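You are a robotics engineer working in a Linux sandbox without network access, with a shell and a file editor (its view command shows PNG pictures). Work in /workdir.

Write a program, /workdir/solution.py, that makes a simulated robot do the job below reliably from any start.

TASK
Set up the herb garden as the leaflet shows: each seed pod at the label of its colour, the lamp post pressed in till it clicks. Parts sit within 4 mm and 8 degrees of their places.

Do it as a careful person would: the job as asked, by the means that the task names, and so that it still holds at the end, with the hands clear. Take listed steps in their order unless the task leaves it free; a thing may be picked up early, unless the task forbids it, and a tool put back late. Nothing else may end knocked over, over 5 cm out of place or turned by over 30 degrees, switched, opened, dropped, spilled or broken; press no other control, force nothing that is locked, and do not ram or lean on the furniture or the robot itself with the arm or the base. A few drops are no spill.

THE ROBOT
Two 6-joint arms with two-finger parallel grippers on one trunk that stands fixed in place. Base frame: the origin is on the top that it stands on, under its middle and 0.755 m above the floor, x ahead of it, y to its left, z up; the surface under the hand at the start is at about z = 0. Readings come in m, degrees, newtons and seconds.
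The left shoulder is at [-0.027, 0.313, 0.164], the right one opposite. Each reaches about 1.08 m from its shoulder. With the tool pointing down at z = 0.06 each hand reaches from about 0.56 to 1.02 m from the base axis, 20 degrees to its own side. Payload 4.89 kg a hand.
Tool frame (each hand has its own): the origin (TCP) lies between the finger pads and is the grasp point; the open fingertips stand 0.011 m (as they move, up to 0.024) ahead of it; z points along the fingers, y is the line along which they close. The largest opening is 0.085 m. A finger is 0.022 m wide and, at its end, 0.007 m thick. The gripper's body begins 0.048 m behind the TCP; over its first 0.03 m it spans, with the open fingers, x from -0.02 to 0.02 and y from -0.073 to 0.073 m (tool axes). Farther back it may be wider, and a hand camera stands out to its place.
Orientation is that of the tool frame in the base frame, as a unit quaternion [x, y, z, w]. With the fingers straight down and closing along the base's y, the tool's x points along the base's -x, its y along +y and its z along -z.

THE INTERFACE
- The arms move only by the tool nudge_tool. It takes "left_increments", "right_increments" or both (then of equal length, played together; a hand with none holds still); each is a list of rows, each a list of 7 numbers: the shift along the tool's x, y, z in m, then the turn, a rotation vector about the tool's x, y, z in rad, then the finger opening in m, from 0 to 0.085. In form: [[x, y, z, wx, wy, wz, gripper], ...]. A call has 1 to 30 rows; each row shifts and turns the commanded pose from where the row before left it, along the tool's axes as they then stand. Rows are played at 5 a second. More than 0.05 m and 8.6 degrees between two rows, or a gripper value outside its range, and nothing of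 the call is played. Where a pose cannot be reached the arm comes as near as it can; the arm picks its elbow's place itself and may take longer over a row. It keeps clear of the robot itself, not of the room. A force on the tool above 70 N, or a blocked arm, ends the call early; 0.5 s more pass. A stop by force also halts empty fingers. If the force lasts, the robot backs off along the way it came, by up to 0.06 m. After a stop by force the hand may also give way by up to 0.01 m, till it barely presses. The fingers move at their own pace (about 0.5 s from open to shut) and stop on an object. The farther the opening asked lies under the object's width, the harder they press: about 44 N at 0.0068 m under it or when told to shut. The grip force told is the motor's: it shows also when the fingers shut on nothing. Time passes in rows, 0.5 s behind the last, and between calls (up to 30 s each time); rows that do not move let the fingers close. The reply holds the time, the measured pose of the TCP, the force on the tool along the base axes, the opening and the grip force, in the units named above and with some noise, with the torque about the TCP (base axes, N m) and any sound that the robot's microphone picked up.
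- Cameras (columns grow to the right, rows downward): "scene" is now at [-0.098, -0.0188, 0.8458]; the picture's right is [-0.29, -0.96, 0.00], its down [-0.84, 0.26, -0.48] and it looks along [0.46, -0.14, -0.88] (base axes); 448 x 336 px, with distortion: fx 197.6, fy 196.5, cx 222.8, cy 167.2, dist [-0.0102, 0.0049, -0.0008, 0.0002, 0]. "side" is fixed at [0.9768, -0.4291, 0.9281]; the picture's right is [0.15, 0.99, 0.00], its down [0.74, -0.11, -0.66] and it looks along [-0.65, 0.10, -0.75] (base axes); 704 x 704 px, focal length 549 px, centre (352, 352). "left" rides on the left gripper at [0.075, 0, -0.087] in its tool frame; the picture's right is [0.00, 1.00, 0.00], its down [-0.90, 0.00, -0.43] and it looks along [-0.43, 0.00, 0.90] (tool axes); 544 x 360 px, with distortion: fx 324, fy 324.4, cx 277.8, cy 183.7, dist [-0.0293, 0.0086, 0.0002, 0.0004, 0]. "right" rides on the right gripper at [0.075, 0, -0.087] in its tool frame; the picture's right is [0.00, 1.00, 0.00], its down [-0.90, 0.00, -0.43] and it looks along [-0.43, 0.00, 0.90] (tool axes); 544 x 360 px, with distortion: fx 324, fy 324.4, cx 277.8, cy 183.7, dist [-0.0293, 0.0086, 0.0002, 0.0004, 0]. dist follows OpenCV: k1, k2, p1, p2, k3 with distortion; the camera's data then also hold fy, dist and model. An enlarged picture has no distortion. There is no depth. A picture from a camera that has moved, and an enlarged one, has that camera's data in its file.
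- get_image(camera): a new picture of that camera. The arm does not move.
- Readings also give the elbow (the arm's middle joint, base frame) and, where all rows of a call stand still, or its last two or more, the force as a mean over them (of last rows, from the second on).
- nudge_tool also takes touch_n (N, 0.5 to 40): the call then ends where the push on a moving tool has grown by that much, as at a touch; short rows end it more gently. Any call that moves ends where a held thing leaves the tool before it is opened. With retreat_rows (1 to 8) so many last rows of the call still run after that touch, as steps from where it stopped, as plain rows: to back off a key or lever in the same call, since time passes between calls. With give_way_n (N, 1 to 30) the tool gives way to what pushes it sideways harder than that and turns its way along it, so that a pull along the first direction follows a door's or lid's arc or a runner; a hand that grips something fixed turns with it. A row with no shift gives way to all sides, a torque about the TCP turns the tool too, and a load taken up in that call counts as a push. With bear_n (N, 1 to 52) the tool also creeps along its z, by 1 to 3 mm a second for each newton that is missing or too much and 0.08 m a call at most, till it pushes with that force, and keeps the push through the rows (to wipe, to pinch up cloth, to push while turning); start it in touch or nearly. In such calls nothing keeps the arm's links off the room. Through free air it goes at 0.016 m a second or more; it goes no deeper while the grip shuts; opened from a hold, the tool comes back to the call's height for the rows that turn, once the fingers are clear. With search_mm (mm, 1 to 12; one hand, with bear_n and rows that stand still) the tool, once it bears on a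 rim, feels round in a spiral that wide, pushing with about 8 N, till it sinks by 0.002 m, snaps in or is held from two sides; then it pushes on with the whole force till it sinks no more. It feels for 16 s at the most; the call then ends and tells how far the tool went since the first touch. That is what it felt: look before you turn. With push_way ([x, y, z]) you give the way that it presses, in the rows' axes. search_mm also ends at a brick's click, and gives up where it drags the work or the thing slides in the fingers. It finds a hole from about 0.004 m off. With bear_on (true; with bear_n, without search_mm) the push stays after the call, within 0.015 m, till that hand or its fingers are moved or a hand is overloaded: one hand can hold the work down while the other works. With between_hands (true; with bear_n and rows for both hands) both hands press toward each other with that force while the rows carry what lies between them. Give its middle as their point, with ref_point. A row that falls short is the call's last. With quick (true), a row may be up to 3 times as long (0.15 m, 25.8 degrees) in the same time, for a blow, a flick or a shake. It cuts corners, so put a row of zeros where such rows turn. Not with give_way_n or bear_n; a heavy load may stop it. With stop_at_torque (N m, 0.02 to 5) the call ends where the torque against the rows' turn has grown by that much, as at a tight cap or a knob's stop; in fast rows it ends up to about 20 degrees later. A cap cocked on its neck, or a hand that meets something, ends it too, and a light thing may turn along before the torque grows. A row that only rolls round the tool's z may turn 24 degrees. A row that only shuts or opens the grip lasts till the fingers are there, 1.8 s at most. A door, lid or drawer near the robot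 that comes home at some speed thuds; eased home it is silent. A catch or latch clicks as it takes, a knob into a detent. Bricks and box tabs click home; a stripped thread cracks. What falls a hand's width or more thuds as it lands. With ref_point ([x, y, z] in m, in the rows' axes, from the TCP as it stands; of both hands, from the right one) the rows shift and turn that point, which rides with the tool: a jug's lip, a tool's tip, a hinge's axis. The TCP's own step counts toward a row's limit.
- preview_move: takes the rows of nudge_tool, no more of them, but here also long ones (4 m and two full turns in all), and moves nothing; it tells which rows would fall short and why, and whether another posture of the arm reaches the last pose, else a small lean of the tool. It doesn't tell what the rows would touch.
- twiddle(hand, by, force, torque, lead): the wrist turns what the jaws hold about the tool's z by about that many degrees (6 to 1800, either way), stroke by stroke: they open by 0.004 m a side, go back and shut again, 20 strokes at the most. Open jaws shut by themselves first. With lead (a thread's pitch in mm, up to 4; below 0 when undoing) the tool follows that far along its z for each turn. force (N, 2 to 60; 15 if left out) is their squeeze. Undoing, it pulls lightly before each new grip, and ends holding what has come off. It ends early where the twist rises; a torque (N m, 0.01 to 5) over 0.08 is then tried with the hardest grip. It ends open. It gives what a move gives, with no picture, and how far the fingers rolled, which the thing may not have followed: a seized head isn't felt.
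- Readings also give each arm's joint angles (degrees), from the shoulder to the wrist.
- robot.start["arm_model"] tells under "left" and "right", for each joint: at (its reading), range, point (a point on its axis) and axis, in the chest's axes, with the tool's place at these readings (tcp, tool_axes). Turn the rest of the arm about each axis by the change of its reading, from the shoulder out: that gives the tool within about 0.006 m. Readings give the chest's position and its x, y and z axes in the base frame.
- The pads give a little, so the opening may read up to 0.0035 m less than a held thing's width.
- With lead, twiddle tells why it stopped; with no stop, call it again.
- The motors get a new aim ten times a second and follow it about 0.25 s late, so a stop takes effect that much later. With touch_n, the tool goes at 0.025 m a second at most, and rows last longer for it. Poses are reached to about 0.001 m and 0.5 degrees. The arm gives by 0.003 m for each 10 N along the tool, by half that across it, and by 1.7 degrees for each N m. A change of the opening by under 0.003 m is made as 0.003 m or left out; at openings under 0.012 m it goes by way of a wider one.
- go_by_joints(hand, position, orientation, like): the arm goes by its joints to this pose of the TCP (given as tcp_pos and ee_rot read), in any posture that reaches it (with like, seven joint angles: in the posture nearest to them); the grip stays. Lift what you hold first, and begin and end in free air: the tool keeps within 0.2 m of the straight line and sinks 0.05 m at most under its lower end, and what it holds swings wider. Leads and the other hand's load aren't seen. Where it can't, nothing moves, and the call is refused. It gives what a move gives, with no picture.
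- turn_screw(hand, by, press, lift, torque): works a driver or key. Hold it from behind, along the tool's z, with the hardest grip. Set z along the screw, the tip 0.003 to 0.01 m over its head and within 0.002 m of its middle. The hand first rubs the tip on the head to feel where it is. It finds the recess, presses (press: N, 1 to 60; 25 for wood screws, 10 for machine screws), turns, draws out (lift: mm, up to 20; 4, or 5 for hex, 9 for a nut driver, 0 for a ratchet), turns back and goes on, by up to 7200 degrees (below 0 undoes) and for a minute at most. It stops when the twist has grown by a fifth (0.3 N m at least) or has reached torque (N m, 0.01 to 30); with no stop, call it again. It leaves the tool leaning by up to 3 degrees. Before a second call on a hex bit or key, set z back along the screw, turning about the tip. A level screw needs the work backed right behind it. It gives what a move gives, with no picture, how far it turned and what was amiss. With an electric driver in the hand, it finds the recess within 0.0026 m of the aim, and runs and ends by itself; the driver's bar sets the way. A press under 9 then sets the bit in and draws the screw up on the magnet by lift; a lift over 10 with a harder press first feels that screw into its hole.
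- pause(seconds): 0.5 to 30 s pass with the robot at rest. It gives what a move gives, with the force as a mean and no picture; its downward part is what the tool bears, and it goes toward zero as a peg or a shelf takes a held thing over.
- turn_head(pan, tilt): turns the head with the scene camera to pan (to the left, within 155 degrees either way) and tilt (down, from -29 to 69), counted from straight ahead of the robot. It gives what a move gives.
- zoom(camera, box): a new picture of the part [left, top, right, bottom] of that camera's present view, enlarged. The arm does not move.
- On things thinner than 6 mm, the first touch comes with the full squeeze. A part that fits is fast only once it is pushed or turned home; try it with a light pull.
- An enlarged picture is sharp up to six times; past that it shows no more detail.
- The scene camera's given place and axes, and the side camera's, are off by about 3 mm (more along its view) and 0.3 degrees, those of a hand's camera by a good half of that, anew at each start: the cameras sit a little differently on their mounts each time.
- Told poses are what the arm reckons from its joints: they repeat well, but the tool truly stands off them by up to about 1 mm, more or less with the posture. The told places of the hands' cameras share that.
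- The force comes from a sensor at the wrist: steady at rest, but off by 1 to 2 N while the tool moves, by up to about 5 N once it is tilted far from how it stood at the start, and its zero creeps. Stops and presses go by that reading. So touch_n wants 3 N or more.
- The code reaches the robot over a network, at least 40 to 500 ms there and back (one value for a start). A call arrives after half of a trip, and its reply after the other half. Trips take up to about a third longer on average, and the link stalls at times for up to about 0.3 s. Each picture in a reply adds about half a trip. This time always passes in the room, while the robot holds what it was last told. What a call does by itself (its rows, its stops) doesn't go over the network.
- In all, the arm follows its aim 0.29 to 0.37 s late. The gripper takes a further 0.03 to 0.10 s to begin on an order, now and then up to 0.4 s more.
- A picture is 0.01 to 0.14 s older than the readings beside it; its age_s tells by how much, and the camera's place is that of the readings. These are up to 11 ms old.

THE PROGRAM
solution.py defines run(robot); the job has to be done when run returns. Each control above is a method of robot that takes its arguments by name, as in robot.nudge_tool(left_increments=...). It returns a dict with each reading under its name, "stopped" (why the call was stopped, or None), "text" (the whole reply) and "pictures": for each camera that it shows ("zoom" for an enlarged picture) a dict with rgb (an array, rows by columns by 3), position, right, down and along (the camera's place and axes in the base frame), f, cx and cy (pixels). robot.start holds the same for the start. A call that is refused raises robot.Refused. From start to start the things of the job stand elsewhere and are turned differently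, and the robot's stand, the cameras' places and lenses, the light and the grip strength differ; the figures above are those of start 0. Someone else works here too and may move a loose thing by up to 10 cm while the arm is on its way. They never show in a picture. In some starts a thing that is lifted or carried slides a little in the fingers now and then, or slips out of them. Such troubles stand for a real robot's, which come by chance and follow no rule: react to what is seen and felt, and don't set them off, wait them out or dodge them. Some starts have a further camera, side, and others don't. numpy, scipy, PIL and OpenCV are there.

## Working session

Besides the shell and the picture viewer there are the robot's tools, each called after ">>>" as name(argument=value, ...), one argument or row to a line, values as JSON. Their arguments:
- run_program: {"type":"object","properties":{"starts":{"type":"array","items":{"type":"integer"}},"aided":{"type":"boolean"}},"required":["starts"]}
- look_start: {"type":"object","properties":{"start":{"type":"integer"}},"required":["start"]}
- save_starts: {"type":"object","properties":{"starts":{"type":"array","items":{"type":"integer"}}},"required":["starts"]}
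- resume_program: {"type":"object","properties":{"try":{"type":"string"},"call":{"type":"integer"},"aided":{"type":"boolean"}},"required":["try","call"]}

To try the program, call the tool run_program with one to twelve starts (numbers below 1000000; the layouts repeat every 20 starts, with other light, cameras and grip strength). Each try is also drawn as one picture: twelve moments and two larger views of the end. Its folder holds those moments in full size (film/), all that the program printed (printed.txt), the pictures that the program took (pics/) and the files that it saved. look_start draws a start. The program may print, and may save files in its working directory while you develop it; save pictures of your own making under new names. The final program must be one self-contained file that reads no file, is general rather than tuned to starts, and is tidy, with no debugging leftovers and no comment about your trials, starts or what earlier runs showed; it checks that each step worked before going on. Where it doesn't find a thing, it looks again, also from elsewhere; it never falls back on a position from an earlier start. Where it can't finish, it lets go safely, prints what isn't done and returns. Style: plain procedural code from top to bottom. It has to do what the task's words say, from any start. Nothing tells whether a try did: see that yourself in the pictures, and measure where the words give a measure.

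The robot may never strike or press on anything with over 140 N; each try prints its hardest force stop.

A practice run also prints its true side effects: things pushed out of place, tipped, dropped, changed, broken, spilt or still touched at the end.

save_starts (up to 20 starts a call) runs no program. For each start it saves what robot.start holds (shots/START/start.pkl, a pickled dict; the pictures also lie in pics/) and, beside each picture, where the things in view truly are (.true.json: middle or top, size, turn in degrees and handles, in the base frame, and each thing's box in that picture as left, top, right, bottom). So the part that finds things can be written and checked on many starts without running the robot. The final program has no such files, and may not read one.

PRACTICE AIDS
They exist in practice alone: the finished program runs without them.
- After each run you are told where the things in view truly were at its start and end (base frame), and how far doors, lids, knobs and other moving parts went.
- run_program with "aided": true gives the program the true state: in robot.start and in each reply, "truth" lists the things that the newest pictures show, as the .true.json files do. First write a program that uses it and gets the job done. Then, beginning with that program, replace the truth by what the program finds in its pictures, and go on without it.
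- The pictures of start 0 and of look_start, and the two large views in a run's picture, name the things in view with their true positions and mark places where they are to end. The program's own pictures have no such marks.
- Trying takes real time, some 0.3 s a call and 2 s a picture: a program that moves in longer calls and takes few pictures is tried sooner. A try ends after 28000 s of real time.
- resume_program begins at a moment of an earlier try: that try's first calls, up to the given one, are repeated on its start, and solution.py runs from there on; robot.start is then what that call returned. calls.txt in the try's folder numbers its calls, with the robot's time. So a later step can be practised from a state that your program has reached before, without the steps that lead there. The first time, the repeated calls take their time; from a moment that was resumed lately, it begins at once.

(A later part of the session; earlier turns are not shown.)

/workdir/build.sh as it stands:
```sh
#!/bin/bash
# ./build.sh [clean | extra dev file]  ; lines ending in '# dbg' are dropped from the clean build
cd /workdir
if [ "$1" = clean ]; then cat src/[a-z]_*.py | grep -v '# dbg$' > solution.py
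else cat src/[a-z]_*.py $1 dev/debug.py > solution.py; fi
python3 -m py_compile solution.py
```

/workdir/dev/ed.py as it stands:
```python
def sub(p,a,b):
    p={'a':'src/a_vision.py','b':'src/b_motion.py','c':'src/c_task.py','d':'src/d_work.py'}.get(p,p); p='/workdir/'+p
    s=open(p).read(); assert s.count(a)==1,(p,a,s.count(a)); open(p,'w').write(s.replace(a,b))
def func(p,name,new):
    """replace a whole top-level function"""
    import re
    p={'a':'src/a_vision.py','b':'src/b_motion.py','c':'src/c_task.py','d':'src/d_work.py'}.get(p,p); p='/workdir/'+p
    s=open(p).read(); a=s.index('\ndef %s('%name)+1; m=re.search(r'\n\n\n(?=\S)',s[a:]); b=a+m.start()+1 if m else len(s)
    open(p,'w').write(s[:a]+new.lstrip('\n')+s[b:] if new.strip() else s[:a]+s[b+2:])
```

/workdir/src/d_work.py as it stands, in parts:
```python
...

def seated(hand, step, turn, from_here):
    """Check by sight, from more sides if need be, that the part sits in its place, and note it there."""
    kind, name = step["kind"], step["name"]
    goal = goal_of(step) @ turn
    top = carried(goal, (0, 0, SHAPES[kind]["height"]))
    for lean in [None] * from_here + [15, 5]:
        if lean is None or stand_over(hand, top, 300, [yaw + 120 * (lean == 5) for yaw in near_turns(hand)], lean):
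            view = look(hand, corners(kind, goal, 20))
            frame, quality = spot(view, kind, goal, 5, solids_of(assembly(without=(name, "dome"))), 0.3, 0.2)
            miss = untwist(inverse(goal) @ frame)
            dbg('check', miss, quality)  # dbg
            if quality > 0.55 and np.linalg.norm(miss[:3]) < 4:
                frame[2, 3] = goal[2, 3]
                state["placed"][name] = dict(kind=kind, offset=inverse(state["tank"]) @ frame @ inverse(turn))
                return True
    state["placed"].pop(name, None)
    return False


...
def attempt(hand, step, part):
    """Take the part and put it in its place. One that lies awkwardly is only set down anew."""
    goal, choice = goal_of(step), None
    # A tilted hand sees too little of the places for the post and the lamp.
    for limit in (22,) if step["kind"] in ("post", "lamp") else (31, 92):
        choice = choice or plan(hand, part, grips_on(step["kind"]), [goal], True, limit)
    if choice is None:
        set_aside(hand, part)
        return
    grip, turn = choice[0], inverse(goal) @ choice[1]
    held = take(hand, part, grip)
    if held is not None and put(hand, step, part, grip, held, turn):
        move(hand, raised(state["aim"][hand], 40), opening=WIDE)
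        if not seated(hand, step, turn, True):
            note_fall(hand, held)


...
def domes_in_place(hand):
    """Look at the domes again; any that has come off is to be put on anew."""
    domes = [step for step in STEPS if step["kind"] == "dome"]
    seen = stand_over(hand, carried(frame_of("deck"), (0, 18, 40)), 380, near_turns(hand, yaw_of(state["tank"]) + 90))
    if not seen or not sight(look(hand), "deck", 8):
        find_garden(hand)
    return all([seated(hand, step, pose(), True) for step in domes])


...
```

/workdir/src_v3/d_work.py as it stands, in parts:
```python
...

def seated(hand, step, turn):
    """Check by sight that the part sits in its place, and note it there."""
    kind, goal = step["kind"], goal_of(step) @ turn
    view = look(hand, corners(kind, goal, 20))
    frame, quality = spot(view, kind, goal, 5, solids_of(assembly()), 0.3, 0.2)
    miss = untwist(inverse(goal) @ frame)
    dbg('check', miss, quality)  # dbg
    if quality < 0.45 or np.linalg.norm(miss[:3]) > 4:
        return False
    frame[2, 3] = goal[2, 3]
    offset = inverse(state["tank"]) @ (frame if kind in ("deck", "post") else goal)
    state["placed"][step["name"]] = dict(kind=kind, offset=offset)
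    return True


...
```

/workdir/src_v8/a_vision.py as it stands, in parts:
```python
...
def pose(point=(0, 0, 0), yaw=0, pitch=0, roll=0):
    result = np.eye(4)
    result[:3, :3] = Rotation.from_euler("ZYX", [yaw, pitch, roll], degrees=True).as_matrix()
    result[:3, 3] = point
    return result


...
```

```bash
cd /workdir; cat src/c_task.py
```

```text
# ---------------------------------------------------------------- finding things

TRAY = 6
KINDS = {"left": ("deck", "lamp", "post", "gauge", "circulator"), "right": ("basket", "pod", "dome")}
FIRST_LOOK = {"left": (375, 150), "right": (390, -465)}
# The share of a part's edges that a picture has to confirm, and points on its top whose colour is checked.
LEAST = {"tank": 0.7, "deck": 0.68, "lamp": 0.7, "post": 0.4, "gauge": 0.42, "circulator": 0.42, "basket": 0.48,
         "pod": 0.4, "dome": 0.4}
FACES = {"basket": np.vstack([ring(13, 46, 5), ring(10, 46, 5)]), "pod": ring(8, 56, 3), "gauge": ring(4, 65, 2),
         "dome": ring(9, 34, 3), "circulator": rectangle(-16, 16, -11, 11, 28, 3), "tank": ring(20, 4, 9),
         "post": rectangle(-6, 6, -4, 4, 190, 1.5), "deck": line((-120, -15, 11), (60, -15, 11), 20),
         "lamp": line((-120, -55, 31), (120, -55, 31), 20)}
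# The ways in which a part may lie when it has fallen: its pitch and roll.
RESTS = {"basket": [(74, 0), (180, 0)], "pod": [(85, 0), (180, 0)], "dome": [(90, 0), (180, 0)], "gauge": [(86, 0)],
         "post": [(90, 0), (0, 90)], "circulator": [(90, 0), (0, 90), (150, 0), (0, 140)],
         "deck": [(0, 19), (0, -19), (12, 0), (-12, 0), (0, 45), (0, -45)],
         "lamp": [(0, 65), (0, 19), (0, 180), *itertools.product((-28, 28), (0, -40, -80))]}
# How far a fit may shift and turn a part: one that stands, one that lies, and one that is seen from two sides.
STANDING, LYING, FREE = (20, 20, 1, 0.1, 0.1, 20), (20, 20, 1.5, 4, 4, 20), (10, 10, 10, 10, 10, 10)


def paint(view, frame, points):
    return sample(view["smooth"], project(view, carried(frame, points[:, :3]))[None])


def colours(view, frame, points):
    """Hue, saturation and brightness at points of a part."""
    return cv2.cvtColor(paint(view, frame, points), cv2.COLOR_RGB2HSV)[0]


def hue_of(shades):
    """The hue of the stronger colours among these."""
    return np.degrees(np.angle((shades[:, 1] ** 3 * np.exp(1j * np.radians(shades[:, 0]))).sum()))


def face_of(kind, frame):
    """Points that show a part's colour: on its top if it stands, else inside it."""
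    return FACES[kind][:, :3] - (0, 0, 9 * (tilt_of(frame) > 30))


def stands_out(view, kind, frame):
    """Whether a part's top is of one colour, and differs from what lies round it."""
    within, without = (paint(view, frame, FACES[kind][:, :3] * scale)[0] for scale in (1, (1.6, 1.8, 1)))
    scatter = np.linalg.norm(within - np.median(within, axis=0), axis=1)
    return np.percentile(np.linalg.norm(within - without, axis=1), 25) > max(12, np.percentile(scatter, 75))


def looks_like(view, kind, frame):
    face, lying = face_of(kind, frame), tilt_of(frame) > 30
    if inside(view, project(view, carried(frame, face))).mean() < (0.9 if SHAPES[kind]["size"] < 100 else 0.4):
        return False
    shades = colours(view, frame, face)
    hue, (saturation, value) = hue_of(shades), np.median(shades[:, 1:], axis=0)
    if kind == "basket":
        return np.percentile(shades[:, 2], 10) < 80 and saturation < 0.5
    if kind == "pod":
        dotted = lying or colours(view, frame, ring(1.5, 56, 1))[:, 2].mean() < 0.85 * value
        return saturation > 0.18 and value > 90 and dotted
    if kind == "gauge":
        return abs(hue - 27) < 18 and saturation > 0.3 and value > 150
    if kind == "circulator":
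        grey = saturation < (0.15 if 55 < hue < 170 else 0.36)
        return value < 180 and grey and (lying or stands_out(view, kind, frame))
    if kind == "post":
        return value > 110 and saturation < 0.28 and (lying or stands_out(view, kind, frame))
    if kind == "dome":
        return saturation < 0.4 and value > 80 and np.percentile(shades[:, 2], 10) > 0.7 * value
    return saturation < 0.3 and value > 90


def solids_of(parts):
    return np.concatenate([NOTHING] + [solids_at(SHAPES[part["kind"]]["solids"], part["frame"]) for part in parts])


def clearance(points, solids):
    """How near the points come to the solids."""
    return gaps(points, solids).min() if len(solids) else np.inf


def body_of(part):
    return carried(part["frame"], bulk(part["kind"]))


def lowest(kind, frame):
    return carried(frame, bulk(kind))[:, 2].min()


def resting(kind, frame, floor):
    """A part's pose when it lies turned like the frame on a floor of that height, with its middle over the origin."""
    return shifted(frame, (*-middle_of(kind, frame)[:2], floor - lowest(kind, frame)))


def frame_of(name):
    return state["tank"] @ state["placed"][name]["offset"]


def assembly(without=()):
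    """The tank and all that is in place."""
    return [dict(kind=part["kind"], frame=frame_of(name)) for name, part in state["placed"].items()
            if name not in without and part["kind"] not in ("socket", *without)]


def landmark():
    """What shows where the garden stands: the tank, till the deck covers it."""
    return "deck" if "deck" in state["placed"] else "tank"


def note_pose(name, frame):
    """Note where a part of the garden was seen. The tank and the deck take all the rest along."""
    if name in ("tank", "deck"):
        tank = frame @ inverse(state["placed"][name]["offset"])
        state["tank"] = pose((*tank[:2, 3], 0), yaw_of(tank))
    else:
        state["placed"][name]["offset"] = inverse(state["tank"]) @ frame


def corners(kind, frame, margin=0):
    size = SHAPES[kind]["size"] + margin
    return carried(frame, list(itertools.product((-size, size), (-size, size), (0, SHAPES[kind]["height"]))))


def search(view, kind, rests, known, least, near=None):
    """The parts of a kind that a picture shows resting in these ways beside the known things, the clearest first.
    A place counts for less where a try has failed before."""
    solids, hits, big = solids_of(known), [], SHAPES[kind]["size"] > 100
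    core = np.vstack([FACES[kind][:, :3] - (0, 0, 2), (0, 0, 2)])
    for rest in rests:
        upright = tilt_of(rest) < 1
        free = (rough for rough in scan(view, kind, rest, near) if clearance(carried(rough, core), solids) > 0)
        for rough in leading(8 if big else 40, free):
            frame, quality = fit([view], kind, rough, STANDING if upright else LYING, 9 if big else 3.5)
            if quality < least - 0.15:
                continue
            frame, quality = spot(view, kind, frame, 7, solids) if upright else fit([view], kind, frame, LYING, 1, solids)
            doubts = sum(alike(kind, frame, other) for other in state["doubts"][kind, len(rests) > 1])
            if quality > least and doubts < 2 and looks_like(view, kind, frame):
                hits.append(dict(kind=kind, frame=frame, overview=view, views=[],
                                 merit=quality + 0.5 * all_round(view, kind, frame, solids) - 0.5 * doubts,
                                 hue=hue_of(colours(view, frame, face_of(kind, frame)))))
    return distinct(hits)


def doubt(part, frame):
    """Note a failed try on a part at this pose. Those taken for standing and for fallen are kept apart."""
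    state["doubts"][part["kind"], bool(part["views"])].append(frame)


def distinct(hits):
    """The best hit at each place."""
    found = []
    for hit in sorted(hits, key=lambda entry: -entry["merit"]):
        found += [hit] * (not any(alike(hit["kind"], hit["frame"], other["frame"], 1.5) for other in found))
    return found


def alike(kind, one, other, sizes=0.7):
    """Whether a part at these two poses has its middle and its top at about the same places."""
    points = [(0, 0, SHAPES[kind]["height"] / 2), (0, 0, SHAPES[kind]["height"])]
    return np.linalg.norm(carried(one, points) - carried(other, points), axis=1).max() < sizes * SHAPES[kind]["size"]


def spot(view, kind, guess, slack, others, rise=1.0, least=0.35):
    """Find a part within so many mm of where it is expected."""
    part = SHAPES[kind]
    pitch = max(1.0, slack / 12)
    turn = np.degrees(1.5 * pitch / part["size"])
    yaws = np.arange(-4, 5) * turn if part["period"] else [0]
    rough = leading(3, sweep([view], kind, [guess @ pose(yaw=yaw) for yaw in yaws], grid(slack, pitch), pitch, others))
    fits = [fit([view], kind, frame, (2, 2, rise, 0.1, 0.1, 3), 1.5 * pitch, others, least=least)
            for frame in [guess] + rough]
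    return max(fits, key=lambda hit: hit[1] * (1.2 if hit is fits[0] else 1))


def sight(view, name, slack, others=NOTHING, least=0.4):
    """Bring the pose of a part of the garden up to date. Returns whether the picture shows it about where it was."""
    part = state["placed"][name]
    others = np.concatenate([others, solids_of(assembly(without=(name, "tank", "pen")))])
    frame, quality = spot(view, part["kind"], frame_of(name), slack, others, 0.1, 0.12)
    dbg('sight', name, untwist(inverse(frame_of(name)) @ frame), quality)  # dbg
    strayed = name not in ("tank", "deck") and apart(frame, state["tank"] @ part.setdefault("first", part["offset"])) > 6
    if quality > least and not strayed:
        note_pose(name, frame)
    return quality > least and not strayed


def garden_in(view):
    """The pose of the tank, or of the deck on it with all that it bears, as a picture shows it, or None."""
    kind, best, rating = landmark(), None, LEAST[landmark()]
    for rough in leading(8, scan(view, kind, state["placed"][kind]["offset"])):
        frame, cover = fit([view], kind, rough, STANDING, 9)[0], NOTHING
        if kind == "deck":
            change = frame @ inverse(frame_of(kind))
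            if abs(yaw_of(change)) > 90:
                continue
            cover = solids_at(solids_of(assembly(without=("tank", "pen", "deck"))), change)
        frame, quality = fit([view], kind, frame, STANDING, 2, cover)
        if quality > rating and looks_like(view, kind, frame):
            best, rating = frame, quality
    dbg('garden', *([] if best is None else [best[:2, 3], yaw_of(best), rating]))  # dbg
    return best


def find_garden(hand):
    """Search the table for the garden, and look at it from right above."""
    middle = state["tank"][:2, 3] if "tank" in state else np.array([330, -130])
    places = [middle + step for step in ((0, 0), (0, 150), (0, -150), (120, 0), (-110, 0))]
    for _ in range(9):
        if places and stand_over(hand, (*places[0], 70), 420, near_turns(hand, 0)):
            frame = garden_in(look(hand))
            if frame is not None and np.linalg.norm(frame[:2, 3] - places[0]) < 45:
                note_pose(landmark(), frame)
                return
            places[1:1] = [frame[:2, 3]] if frame is not None else []
        del places[:1]
    raise Unfinished(f"the {landmark()} was not found")


def adjust(sights, frame):
    """The camera's pose on its mount and the thing's pose that agree best with several sights of that thing,
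    and how many pixels its edges then miss by."""
    spread, total = np.array([2, 2, 2, 0.25, 0.25, 0.25, 20, 20, 0.1, 0.05, 0.05, 10]), np.zeros(12)
    pivot, moved = pose(frame[:3, 3]), frame
    for tolerance in (5, 2, 1, 0.5, 0.3):
        rows, offsets = [], []
        for view, model, normals, seen in sights:
            view["eye"], points = view["told"] @ twist(total[:6]), carried(moved, model)
            rows.append(np.c_[-leverage(view, points, normals, view["eye"]), leverage(view, points, normals, pivot)])
            offsets.append(seen - (project(view, points) * normals).sum(1))
        offsets = np.concatenate(offsets)
        total += solve(np.vstack(rows), offsets, np.ones(len(offsets)), tolerance, total, spread)
        moved = pivot @ twist(total[6:]) @ inverse(pivot) @ frame
    return twist(total[:6]), moved, np.median(abs(offsets))


def edges_seen(view, kind, frame, others):
    """The edge points of a thing that a picture shows, with their normals and places in it, or None."""
    frame = spot(view, kind, frame, 8, others, 3)[0]
    frame, quality = fit([view], kind, frame, (5, 5, 5, 0.5, 0.5, 2), 1.0, others)
    if quality < 0.55:
        return None
    points, normals, offsets, found, _ = nearest_edges(view, kind, frame, 0.7, others)
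    seen = (project(view, points) * normals).sum(1) + offsets
    return view, carried(inverse(frame), points[found]), normals[found], seen[found]


def calibrate(hand):
    """Work out how the camera sits on the hand, from views of the garden from several sides."""
    kind = landmark()
    frame, sights = frame_of(kind), []
    bearing = arm_bearing(hand, tool(frame[:3, 3]))
    for turn, lean, distance, aside in ((0, 25, 400, 40), (-100, 8, 300, -30), (20, 0, 300, 0), (110, 30, 300, 30),
                                        (-50, 15, 350, 0), (60, 10, 350, -30)):
        middle = carried(frame, (aside, 0, SHAPES[kind]["height"]))
        if len(sights) < 4 and stand_over(hand, middle, distance, near_turns(hand, bearing + turn), lean):
            seen = edges_seen(look(hand), kind, frame, solids_of(assembly(without=("tank", "pen", "deck"))))
            sights += [seen] if seen else []
    if len(sights) < 3:
        return False
    mount, frame, miss = adjust(sights, frame)
    dbg('cal', hand, untwist(mount), untwist(inverse(frame_of(kind)) @ frame), miss, len(sights))  # dbg
    if miss < 0.5:
        state["mount"][hand] = mount
        note_pose(kind, frame)
    return miss < 0.5


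def read_labels(hand):
    """The hue of the label at each hole."""
    for yaw in (0, 90, -90, 180):
        if stand_over(hand, carried(frame_of("deck"), (0, -20, 26)), 380, near_turns(hand, yaw_of(state["tank"]) + yaw)):
            view = look(hand)
            if not sight(view, "deck", 8):
                find_garden(hand)
                continue
            hues = []
            for x, _ in HOLES:
                points = rectangle(x - 20, x + 20, -50, -42, 26, 2)[:, :3]
                there = carried(frame_of("deck"), points)
                seen = inside(view, project(view, there)) & ~hidden(there, view["eye"][:3, 3], view["fingers"], 2)
                if seen.mean() > 0.4:
                    hues.append(hue_of(colours(view, frame_of("deck"), points[seen])))
            dbg('labels', np.array(hues))  # dbg
            if len(hues) == len(HOLES) and all(abs(wrapped(a - b)) > 20 for a, b in itertools.combinations(hues, 2)):
                return np.array(hues)
    raise Unfinished("the labels could not be read")


def wanted(part, step):
    """Whether a part serves for the step: a pod has to be of its label's colour."""
    if part["kind"] != step["kind"]:
        return False
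    return part["kind"] != "pod" or abs(wrapped(state["labels"] - part["hue"])).argmin() == step["hole"]


def unaccounted(hand, kind):
    """How many parts of a kind are neither in place nor known to lie somewhere."""
    return (sum(step["kind"] == kind and step["name"] not in state["placed"] for step in STEPS)
            - sum(part["kind"] == kind for part in state["loose"][hand]))


def bystanders(hand, part=None):
    return [other for other in state["loose"][hand] + assembly() if other is not part]


def ways_to_lie(kind, frame, ray):
    """Poses about the middle of a fallen part: turned any way, but a long one points about where it seemed to,
    and is also tried as far down the line of sight as the table lets it go."""
    part, (x, y, z) = SHAPES[kind], length_of(kind, frame)
    if is_small(kind):
        turns = [pose((0, 0, 0), yaw, pitch) @ pose(yaw=spin) for pitch in range(0, 181, 12)
                 for yaw in np.linspace(0, 360, 1 + int(30 * np.sin(np.radians(pitch))), endpoint=False)
                 for spin in range(0, part["period"] or 1, 15)]
    elif abs(z) > 0.95:
        turns = [twist(np.r_[0, 0, 0, tilt]) @ pose(yaw=spin) for tilt in grid(16, 4) for spin in range(0, 180, 15)]
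    else:
        yaws = np.degrees(np.arctan2(y, x)) + np.arange(-12, 13, 3)
        rolls = range(-60, 61, 10) if kind == "deck" else range(0, part["period"], 18)
        turns = [pose((0, 0, 0), yaw + end, pitch, roll) @ pose(pitch=90 * (kind == "post"))
                 for yaw in yaws for end in range(0, part["period"], 180) for pitch in range(-48, 49, 8) for roll in rolls]
    frames = [pose(middle_of(kind, frame)) @ turn @ pose(-middle_of(kind, pose())) for turn in turns]
    return frames + [shifted(way, ray * (TRAY / 2 - lowest(kind, way)) / ray[2]) for way in frames if not is_small(kind)]


def likelihood(views, kind, frame, others):
    """How well the views bear a pose out. It counts against it if the part would be sunk in something, or float."""
    points = carried(frame, bulk(kind))
    gap = min(points[:, 2].min(), clearance(points, others) + 1)
    share = np.mean([(confirmed(view, kind, frame, others)[0] - 0.3).sum() for view in views]) / len(SHAPES[kind]["edges"])
    return share - 0.04 * max(0, -1.5 - gap) - 0.005 * max(0, gap - TRAY - 2)


def examine(hand, part, others):
    """Work out from two near views how a fallen part lies. Returns whether it is there."""
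    kind, views = part["kind"], part["views"]
    middle, pitch = middle_of(kind, part["frame"]), 4 if SHAPES[kind]["size"] > 100 else 2
    for lean, turn in ((25, 0), (0, 90)):
        eyes = {yaw + turn: (viewing(middle, 380, yaw + turn, lean) @ NOMINAL_CAMERA)[:3, 3] for yaw in near_turns(hand)}
        yaws = sorted(eyes, key=lambda yaw: hidden(middle + grid(12, 12), eyes[yaw], others, 0).sum())
        if not stand_over(hand, middle, 380, yaws, lean):
            return False
        views.append(look(hand, corners(kind, part["frame"], 40)))
    ray = (middle - views[0]["eye"][:3, 3]) / np.linalg.norm(middle - views[0]["eye"][:3, 3])
    shifts = np.vstack([grid(2 * pitch, pitch) + depth * ray for depth in np.arange(-40, 41, pitch)])
    reach, step = (64, 4) if kind == "deck" else (27, 3)
    rough = leading(120, sweep(views[:1], kind, ways_to_lie(kind, part["frame"], ray), grid(reach, step), step, others))
    rough = leading(24, sweep([part["overview"], *views], kind, [part["frame"], *rough], shifts, pitch, others))
    fits = [fit(views, kind, frame, FREE, 2 * pitch, others) for frame in [part["frame"], *rough]]
    part["frame"], quality = max(fits, key=lambda hit: likelihood(views, kind, hit[0], others))
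    part["hue"] = hue_of(colours(views[0], part["frame"], face_of(kind, part["frame"])))
    dbg('examine', kind, middle_of(kind, part['frame']), 'tilt', tilt_of(part['frame']), 'low', lowest(kind, part['frame']), quality, looks_like(views[0], kind, part['frame']), likelihood(views, kind, part['frame'], others), 'round', *[all_round(v, kind, part['frame'], others) for v in views])  # dbg
    whole = sum(all_round(view, kind, part["frame"], others) for view in views) > 0.1 or (kind == "post" and quality > 0.6)
    return quality > 0.45 and whole and looks_like(views[0], kind, part["frame"]) and lowest(kind, part["frame"]) > -4


def find_fallen(hand, step, views, least):
    """Search the views for the step's part lying on the table, on the garden, or leaning against that."""
    kind, hits = step["kind"], []
    known = [other for other in bystanders(hand) if not ("views" in other and wanted(other, step))]
    for view in views:
        for floors, near in (((TRAY / 2,), None), ((45, 82), carried(state["tank"], bulk("tank")))):
            rests = [resting(kind, pose((0, 0, 0), 0, *rest), floor) for rest in {(0, 0), *RESTS[kind]} for floor in floors]
            hits += search(view, kind, rests, known, least, near)
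    hits = distinct(hit for hit in hits if wanted(hit, step))
    dbg('fallen', *['(%.0f,%.0f,%.0f)%.0f/%.2f' % (*middle_of(kind, p['frame']), tilt_of(p['frame']), p['merit']) for p in hits[:8]])  # dbg
    for part in hits[:3]:
        seen_at = part["frame"]
        if examine(hand, part, solids_of(known)) and wanted(part, step):
            loose = [other for other in state["loose"][hand] if clearance(body_of(part), solids_of([other])) > -4]
            state["loose"][hand] = loose + [part]
            if kind == "post" and state["falls"]:
                # Its ends look alike, but only the foot snaps in: the lower end, or the one nearer to where it fell.
                part["frame"] = min(part["frame"], part["frame"] @ pose((0, 0, SHAPES[kind]["height"]), 0, 180),
                                    key=lambda end: np.linalg.norm(end[:2, 3] - state["falls"][-1]) + 2 * end[2, 3])
            return part
        state["doubts"][kind, True] += [seen_at] * 2
    return None


def watch_garden(hand):
    """A view of the garden, always from the same place. Its pose is brought up to date if it has been moved."""
    state.setdefault("home", state["tank"][:2, 3])
    if not stand_over(hand, (*state["home"], 0), 450, near_turns(hand, 45 * (1 + SIDES[hand]))):
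        raise Unfinished("the garden is out of reach")
    view = look(hand)
    if not sight(view, landmark(), 8, least=LEAST[landmark()]):
        find_garden(hand)
    return view


def overviews(hand):
    """Views of the hand's side of the table, of where a part fell, and of all round."""
    (x, y), side = FIRST_LOOK[hand], SIDES[hand]
    places = [(x, y, 0)] + [(*place, 0) for place in state["falls"][-1:]] + [(x, y - 150 * side, 90)]
    places += [(*state["tank"][:2, 3], 90), (x, y + 120 * side, -90), (x + 120, y, 0), (x - 120, y, 0),
               (480, -100, 90), (200, -100, -90)]
    for x, y, yaw in places:
        if stand_over(hand, (x, y, 0), 450, near_turns(hand, yaw + 45 * (1 + side))):
            yield look(hand)


def survey(hand, step):
    """Look over the loose parts, from more places if need be, and return one for the step. A part that fell comes
    first: it is sought where the pictures have changed since all was last in order."""
    state["loose"][hand] = []
    garden = watch_garden(hand)
    for count, view in enumerate(overviews(hand)):
        loose = state["loose"][hand]
        for kind in KINDS[hand]:
            if unaccounted(hand, kind) > 0:
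                loose += search(view, kind, [pose((0, 0, TRAY))], bystanders(hand), LEAST[kind])[:unaccounted(hand, kind)]
        dbg('seen', *['%s(%.0f,%.0f)%.2f' % (p['kind'][:3], *p['frame'][:2, 3], p['merit']) for p in loose])  # dbg
        if "far" not in state and loose:
            state["far"] = max(body_of(part)[:, 0].max() for part in loose)
        if state["in order"] is None or not (count or state["falls"] or any(unaccounted(hand, kind) for kind in KINDS[hand])):
            state["in order"] = garden, view
        fitting, part = [part for part in loose if wanted(part, step)], None
        if count == 0 and (state["falls"] or not fitting):
            part = find_fallen(hand, step, list(map(changes, (garden, view), state["in order"])), 0.3)
        elif not fitting:
            part = find_fallen(hand, step, [view], LEAST[step["kind"]])
        if part or fitting:
            return part or max(fitting, key=lambda hit: hit["frame"][0, 3] + 300 * hit["merit"])
    return None
```

```bash
cd /workdir; cat src/b_motion.py
```

```text
# ---------------------------------------------------------------- arms and cameras

SIDES = {"left": 1, "right": -1}
WRIST_BACK, WRIST_LINK, WRIST_ASIDE, WRIST_RADIUS = 242, 100, 134, 62
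WIDE = 85
# At this height the empty hand crosses over everything.
HIGH = 285
NOMINAL_CAMERA = pose((75, 0, -87)) @ pose(pitch=-25.59) @ pose(yaw=90)
state = {}


class Unfinished(Exception):
    """The job cannot go on."""


def begin(robot):
    start = robot.start
    if RESUME: state.update(robot=robot, reading=robot.pause(seconds=0.5)); return  # dbg
    state.update(robot=robot, reading=start, lens=start["pictures"], mount={hand: np.eye(4) for hand in SIDES},
                 opening={hand: WIDE for hand in SIDES}, loose={hand: [] for hand in SIDES},
                 spots={hand: [] for hand in SIDES}, calibrated=[], busy=None, clicked=False,
                 placed={"tank": dict(kind="tank", offset=pose()), "pen": dict(kind="pen", offset=pose((*PEN, 0))),
                         "socket": dict(kind="socket", offset=pose((*SOCKET, 0)))})
    state["aim"] = {hand: measured(hand) for hand in SIDES}
    state["base"] = {hand: 1000 * np.add(start["arm_model"][hand]["point"][0], start["chest position"])[:2]
                     for hand in SIDES}


def measured(hand):
    result = pose(1000 * np.array(state["reading"][hand + "_tcp_pos"]))
    result[:3, :3] = Rotation.from_quat(state["reading"][hand + "_ee_rot"]).as_matrix()
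    return result


def width_of(hand):
    return 1000 * state["reading"][hand + "_width"]


def tool(point, yaw=0, lean=0):
    """A hand that points down. With a lean it tips about its closing line, the wrist away from the camera."""
    return pose(point, yaw, lean) @ np.diag([-1.0, 1, -1, 1])


def from_base(hand, frame):
    return carried(frame, (0, 0, -WRIST_BACK))[:2] - state["base"][hand]


def arm_bearing(hand, frame):
    x, y = from_base(hand, frame)
    return np.degrees(np.arctan2(y, x) + SIDES[hand] * np.arcsin(min(1, WRIST_ASIDE / np.hypot(x, y))))


def wrist_turn(hand, frame):
    """How far the last joint stands from the middle of its range."""
    return wrapped(np.degrees(np.arctan2(-frame[0, 1], frame[1, 1])) - arm_bearing(hand, frame))


def arm_normal(hand, frame):
    bearing = np.radians(arm_bearing(hand, frame))
    return np.array([-np.sin(bearing), np.cos(bearing), 0])


def wrist_joints(hand, frame):
    """The middles of the wrist's three housings."""
    normal, centre = arm_normal(hand, frame), carried(frame, (0, 0, -WRIST_BACK))
    back = np.cross(normal, frame[:3, 2])
    first = centre + WRIST_LINK * back / np.linalg.norm(back)
    return np.array([centre, first, first + SIDES[hand] * WRIST_ASIDE * normal])


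def between(hand, first, last, stride, turn):
    """Poses from the first to the last: round the arm's base, and turning the way that the last joint allows."""
    spin = wrist_turn(hand, last) + arm_bearing(hand, last) - wrist_turn(hand, first) - arm_bearing(hand, first)
    tip = np.r_[0, 0, 0, untwist(inverse(pose(yaw=spin) @ first) @ last)[3:]]
    near, far = (complex(*from_base(hand, frame)) for frame in (first, last))
    count = max(1, int(np.ceil(max(abs(spin) / turn, np.linalg.norm((last - first)[:3, 3]) / stride))))
    while True:
        path = [first]
        for share in np.arange(1, count + 1) / count:
            onward = pose(yaw=share * spin) @ first @ twist(share * tip)
            wrist = near * (far / near) ** share
            onward[:2, 3] += (wrist.real, wrist.imag) - from_base(hand, onward)
            onward[2, 3] = first[2, 3] + share * (last[2, 3] - first[2, 3])
            path.append(onward)
        steps = np.array([untwist(inverse(one) @ other) for one, other in zip(path, path[1:])])
        if (np.linalg.norm(steps.reshape(-1, 2, 3), axis=2) <= (stride, turn)).all():
            return path, steps
        count += 1 + count // 10


def rows_through(hand, targets, stride, turn=8.0, rest=1):
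    rows, opening = [], state["opening"][hand] / 1000
    for first, last in zip([state["aim"][hand], *targets], targets):
        steps = np.vstack([between(hand, first, last, stride, turn)[1], np.zeros((rest, 6))])
        rows += np.c_[steps[:, :3] / 1000, np.radians(steps[:, 3:]), np.full(len(steps), opening)].tolist()
    return rows


def play(hand, rows, **options):
    """Play rows, and draw the pose that is taken to be commanded toward the measured one.
    Returns whether all rows ran without a stop."""
    done = True
    for first in range(0, len(rows), 30):
        try:
            reading = state["robot"].nudge_tool(**{hand + "_increments": rows[first:first + 30]}, **options)
            state.update(reading=reading, clicked=state["clicked"] or bool(re.search("heard:.*(snap|click)", reading["text"])))
            done = not reading["stopped"] and "out of reach" not in reading["text"]
        except state["robot"].Refused:
            done = False
        if not done:
            break
    shift, turn = untwist(inverse(state["aim"][hand]) @ measured(hand)).reshape(2, 3)
    state["aim"][hand] = state["aim"][hand] @ twist(np.r_[shift * (0.6 if done and np.linalg.norm(shift) < 1.5 else 1),
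                                                          turn * (0.3 if np.linalg.norm(turn) < 0.8 else 1)])
    return done


def move(hand, *targets, opening=None, stride=40, **options):
    """Move through the targets, by so many mm a row. Returns whether the hand got there."""
    if opening is not None:
        state["opening"][hand] = opening
    rows = rows_through(hand, targets, stride)
    state["aim"][hand] = targets[-1]
    return play(hand, rows, **options)


def set_fingers(hand, opening):
    state["opening"][hand] = opening
    play(hand, [[0.0] * 6 + [opening / 1000]] * 3)


def reachable(hand, targets):
    rows = rows_through(hand, targets, 130, turn=45, rest=0)
    try:
        return "every row is in reach" in state["robot"].preview_move(**{hand + "_increments": rows})["text"]
    except state["robot"].Refused:
        return False


def camera_of(hand):
    return measured(hand) @ NOMINAL_CAMERA @ state["mount"][hand]


def look(hand, points=None, margin=25):
    """A view from the hand's camera: all of it, or enlarged round the given points."""
    lens = state["lens"][hand]
    size = np.array(lens["rgb"].shape[1::-1], float)
    middle, half = size / 2, size / 2
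    if points is not None:
        pixels = project(dict(eye=camera_of(hand), f=lens["f"], centre=np.array([lens["cx"], lens["cy"]])), points)
        low, high = pixels.min(0) - margin, pixels.max(0) + margin
        half = size / 2 * np.clip(((high - low) / size).max(), 0.2, 1)
        middle = np.clip((low + high) / 2, half, size - half)
    window = [int(round(value)) for value in (*(middle - half), *(middle + half))]
    shot = state["robot"].zoom(camera=hand, box=window)["pictures"]["zoom"]
    fingers = solids_at(np.array([box(*b) for b in finger_boxes(width_of(hand))]), measured(hand))
    return make_view(shot, state["mount"][hand], fingers)


def viewing(point, distance, yaw, lean=25.59):
    """The hand's pose at which its camera looks at the point from that far. By default it looks straight down."""
    camera = tool((0, 0, 0), yaw, lean) @ NOMINAL_CAMERA
    return tool(np.array(point) - distance * camera[:3, 2] - camera[:3, 3], yaw, lean)


def in_reach(hand, frame):
    return (255 < np.linalg.norm(from_base(hand, frame)) < 800 and abs(wrist_turn(hand, frame)) < 165
            and abs(arm_normal(hand, frame) @ frame[:3, 2]) < 0.85)


def turn_between(hand, one, other):
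    return abs(wrist_turn(hand, one) + arm_bearing(hand, one) - wrist_turn(hand, other) - arm_bearing(hand, other))


def way_over(start, end, height=HIGH):
    """The poses of a way that rises to the height, crosses and comes down."""
    if apart(start, end) < 12 and np.linalg.norm(untwist(inverse(start) @ end)[3:]) < 10:
        return [end]
    return ([raised(start, height - start[2, 3])] * bool(start[2, 3] < height - 1)
            + [raised(end, height - end[2, 3])] * bool(end[2, 3] < height - 1) + [end])


def travel(hand, end, opening, height=HIGH):
    return move(hand, *way_over(state["aim"][hand], end, height), opening=opening)


def park(hand):
    x, y = state["base"][hand] + ((270, 140) if hand == "left" else (140, -500))
    travel(hand, tool((x, y, 350)), WIDE, 330)


def stand_over(hand, point, distance, yaws, lean=25.59):
    """Bring the camera to look at the point, with the first of these turns of the hand that the arm reaches."""
    for slant in (lean, lean + 12, lean - 12):
        for yaw in yaws:
            target = viewing(point, distance, yaw, slant)
            way = way_over(state["aim"][hand], target)
            if in_reach(hand, target) and reachable(hand, way) and move(hand, *way, opening=WIDE):
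                return True
    return False


def near_turns(hand, yaw=None):
    """Turns of the hand all round, beginning with the given or the present one."""
    if yaw is None:
        yaw = np.degrees(np.arctan2(-state["aim"][hand][0, 1], state["aim"][hand][1, 1]))
    return [yaw + step for step in sorted(range(-150, 181, 30), key=abs)]
```

```bash
cd /workdir/dev; python3 - <<'E'
from ed import *
sub('d','def seated(hand, step, turn, from_here):','def seated(hand, step, turn):')
sub('d','    for lean in [None] * from_here + [15, 5]:','    for lean in (None, 15, 5):')
sub('d','if not seated(hand, step, turn, True):','if not seated(hand, step, turn):')
sub('d','seated(hand, step, pose(), True)','seated(hand, step, pose())')
E
cd ..; ./build.sh; rm -rf src_v9; cp -r src src_v9
```

```text
(no output)
```

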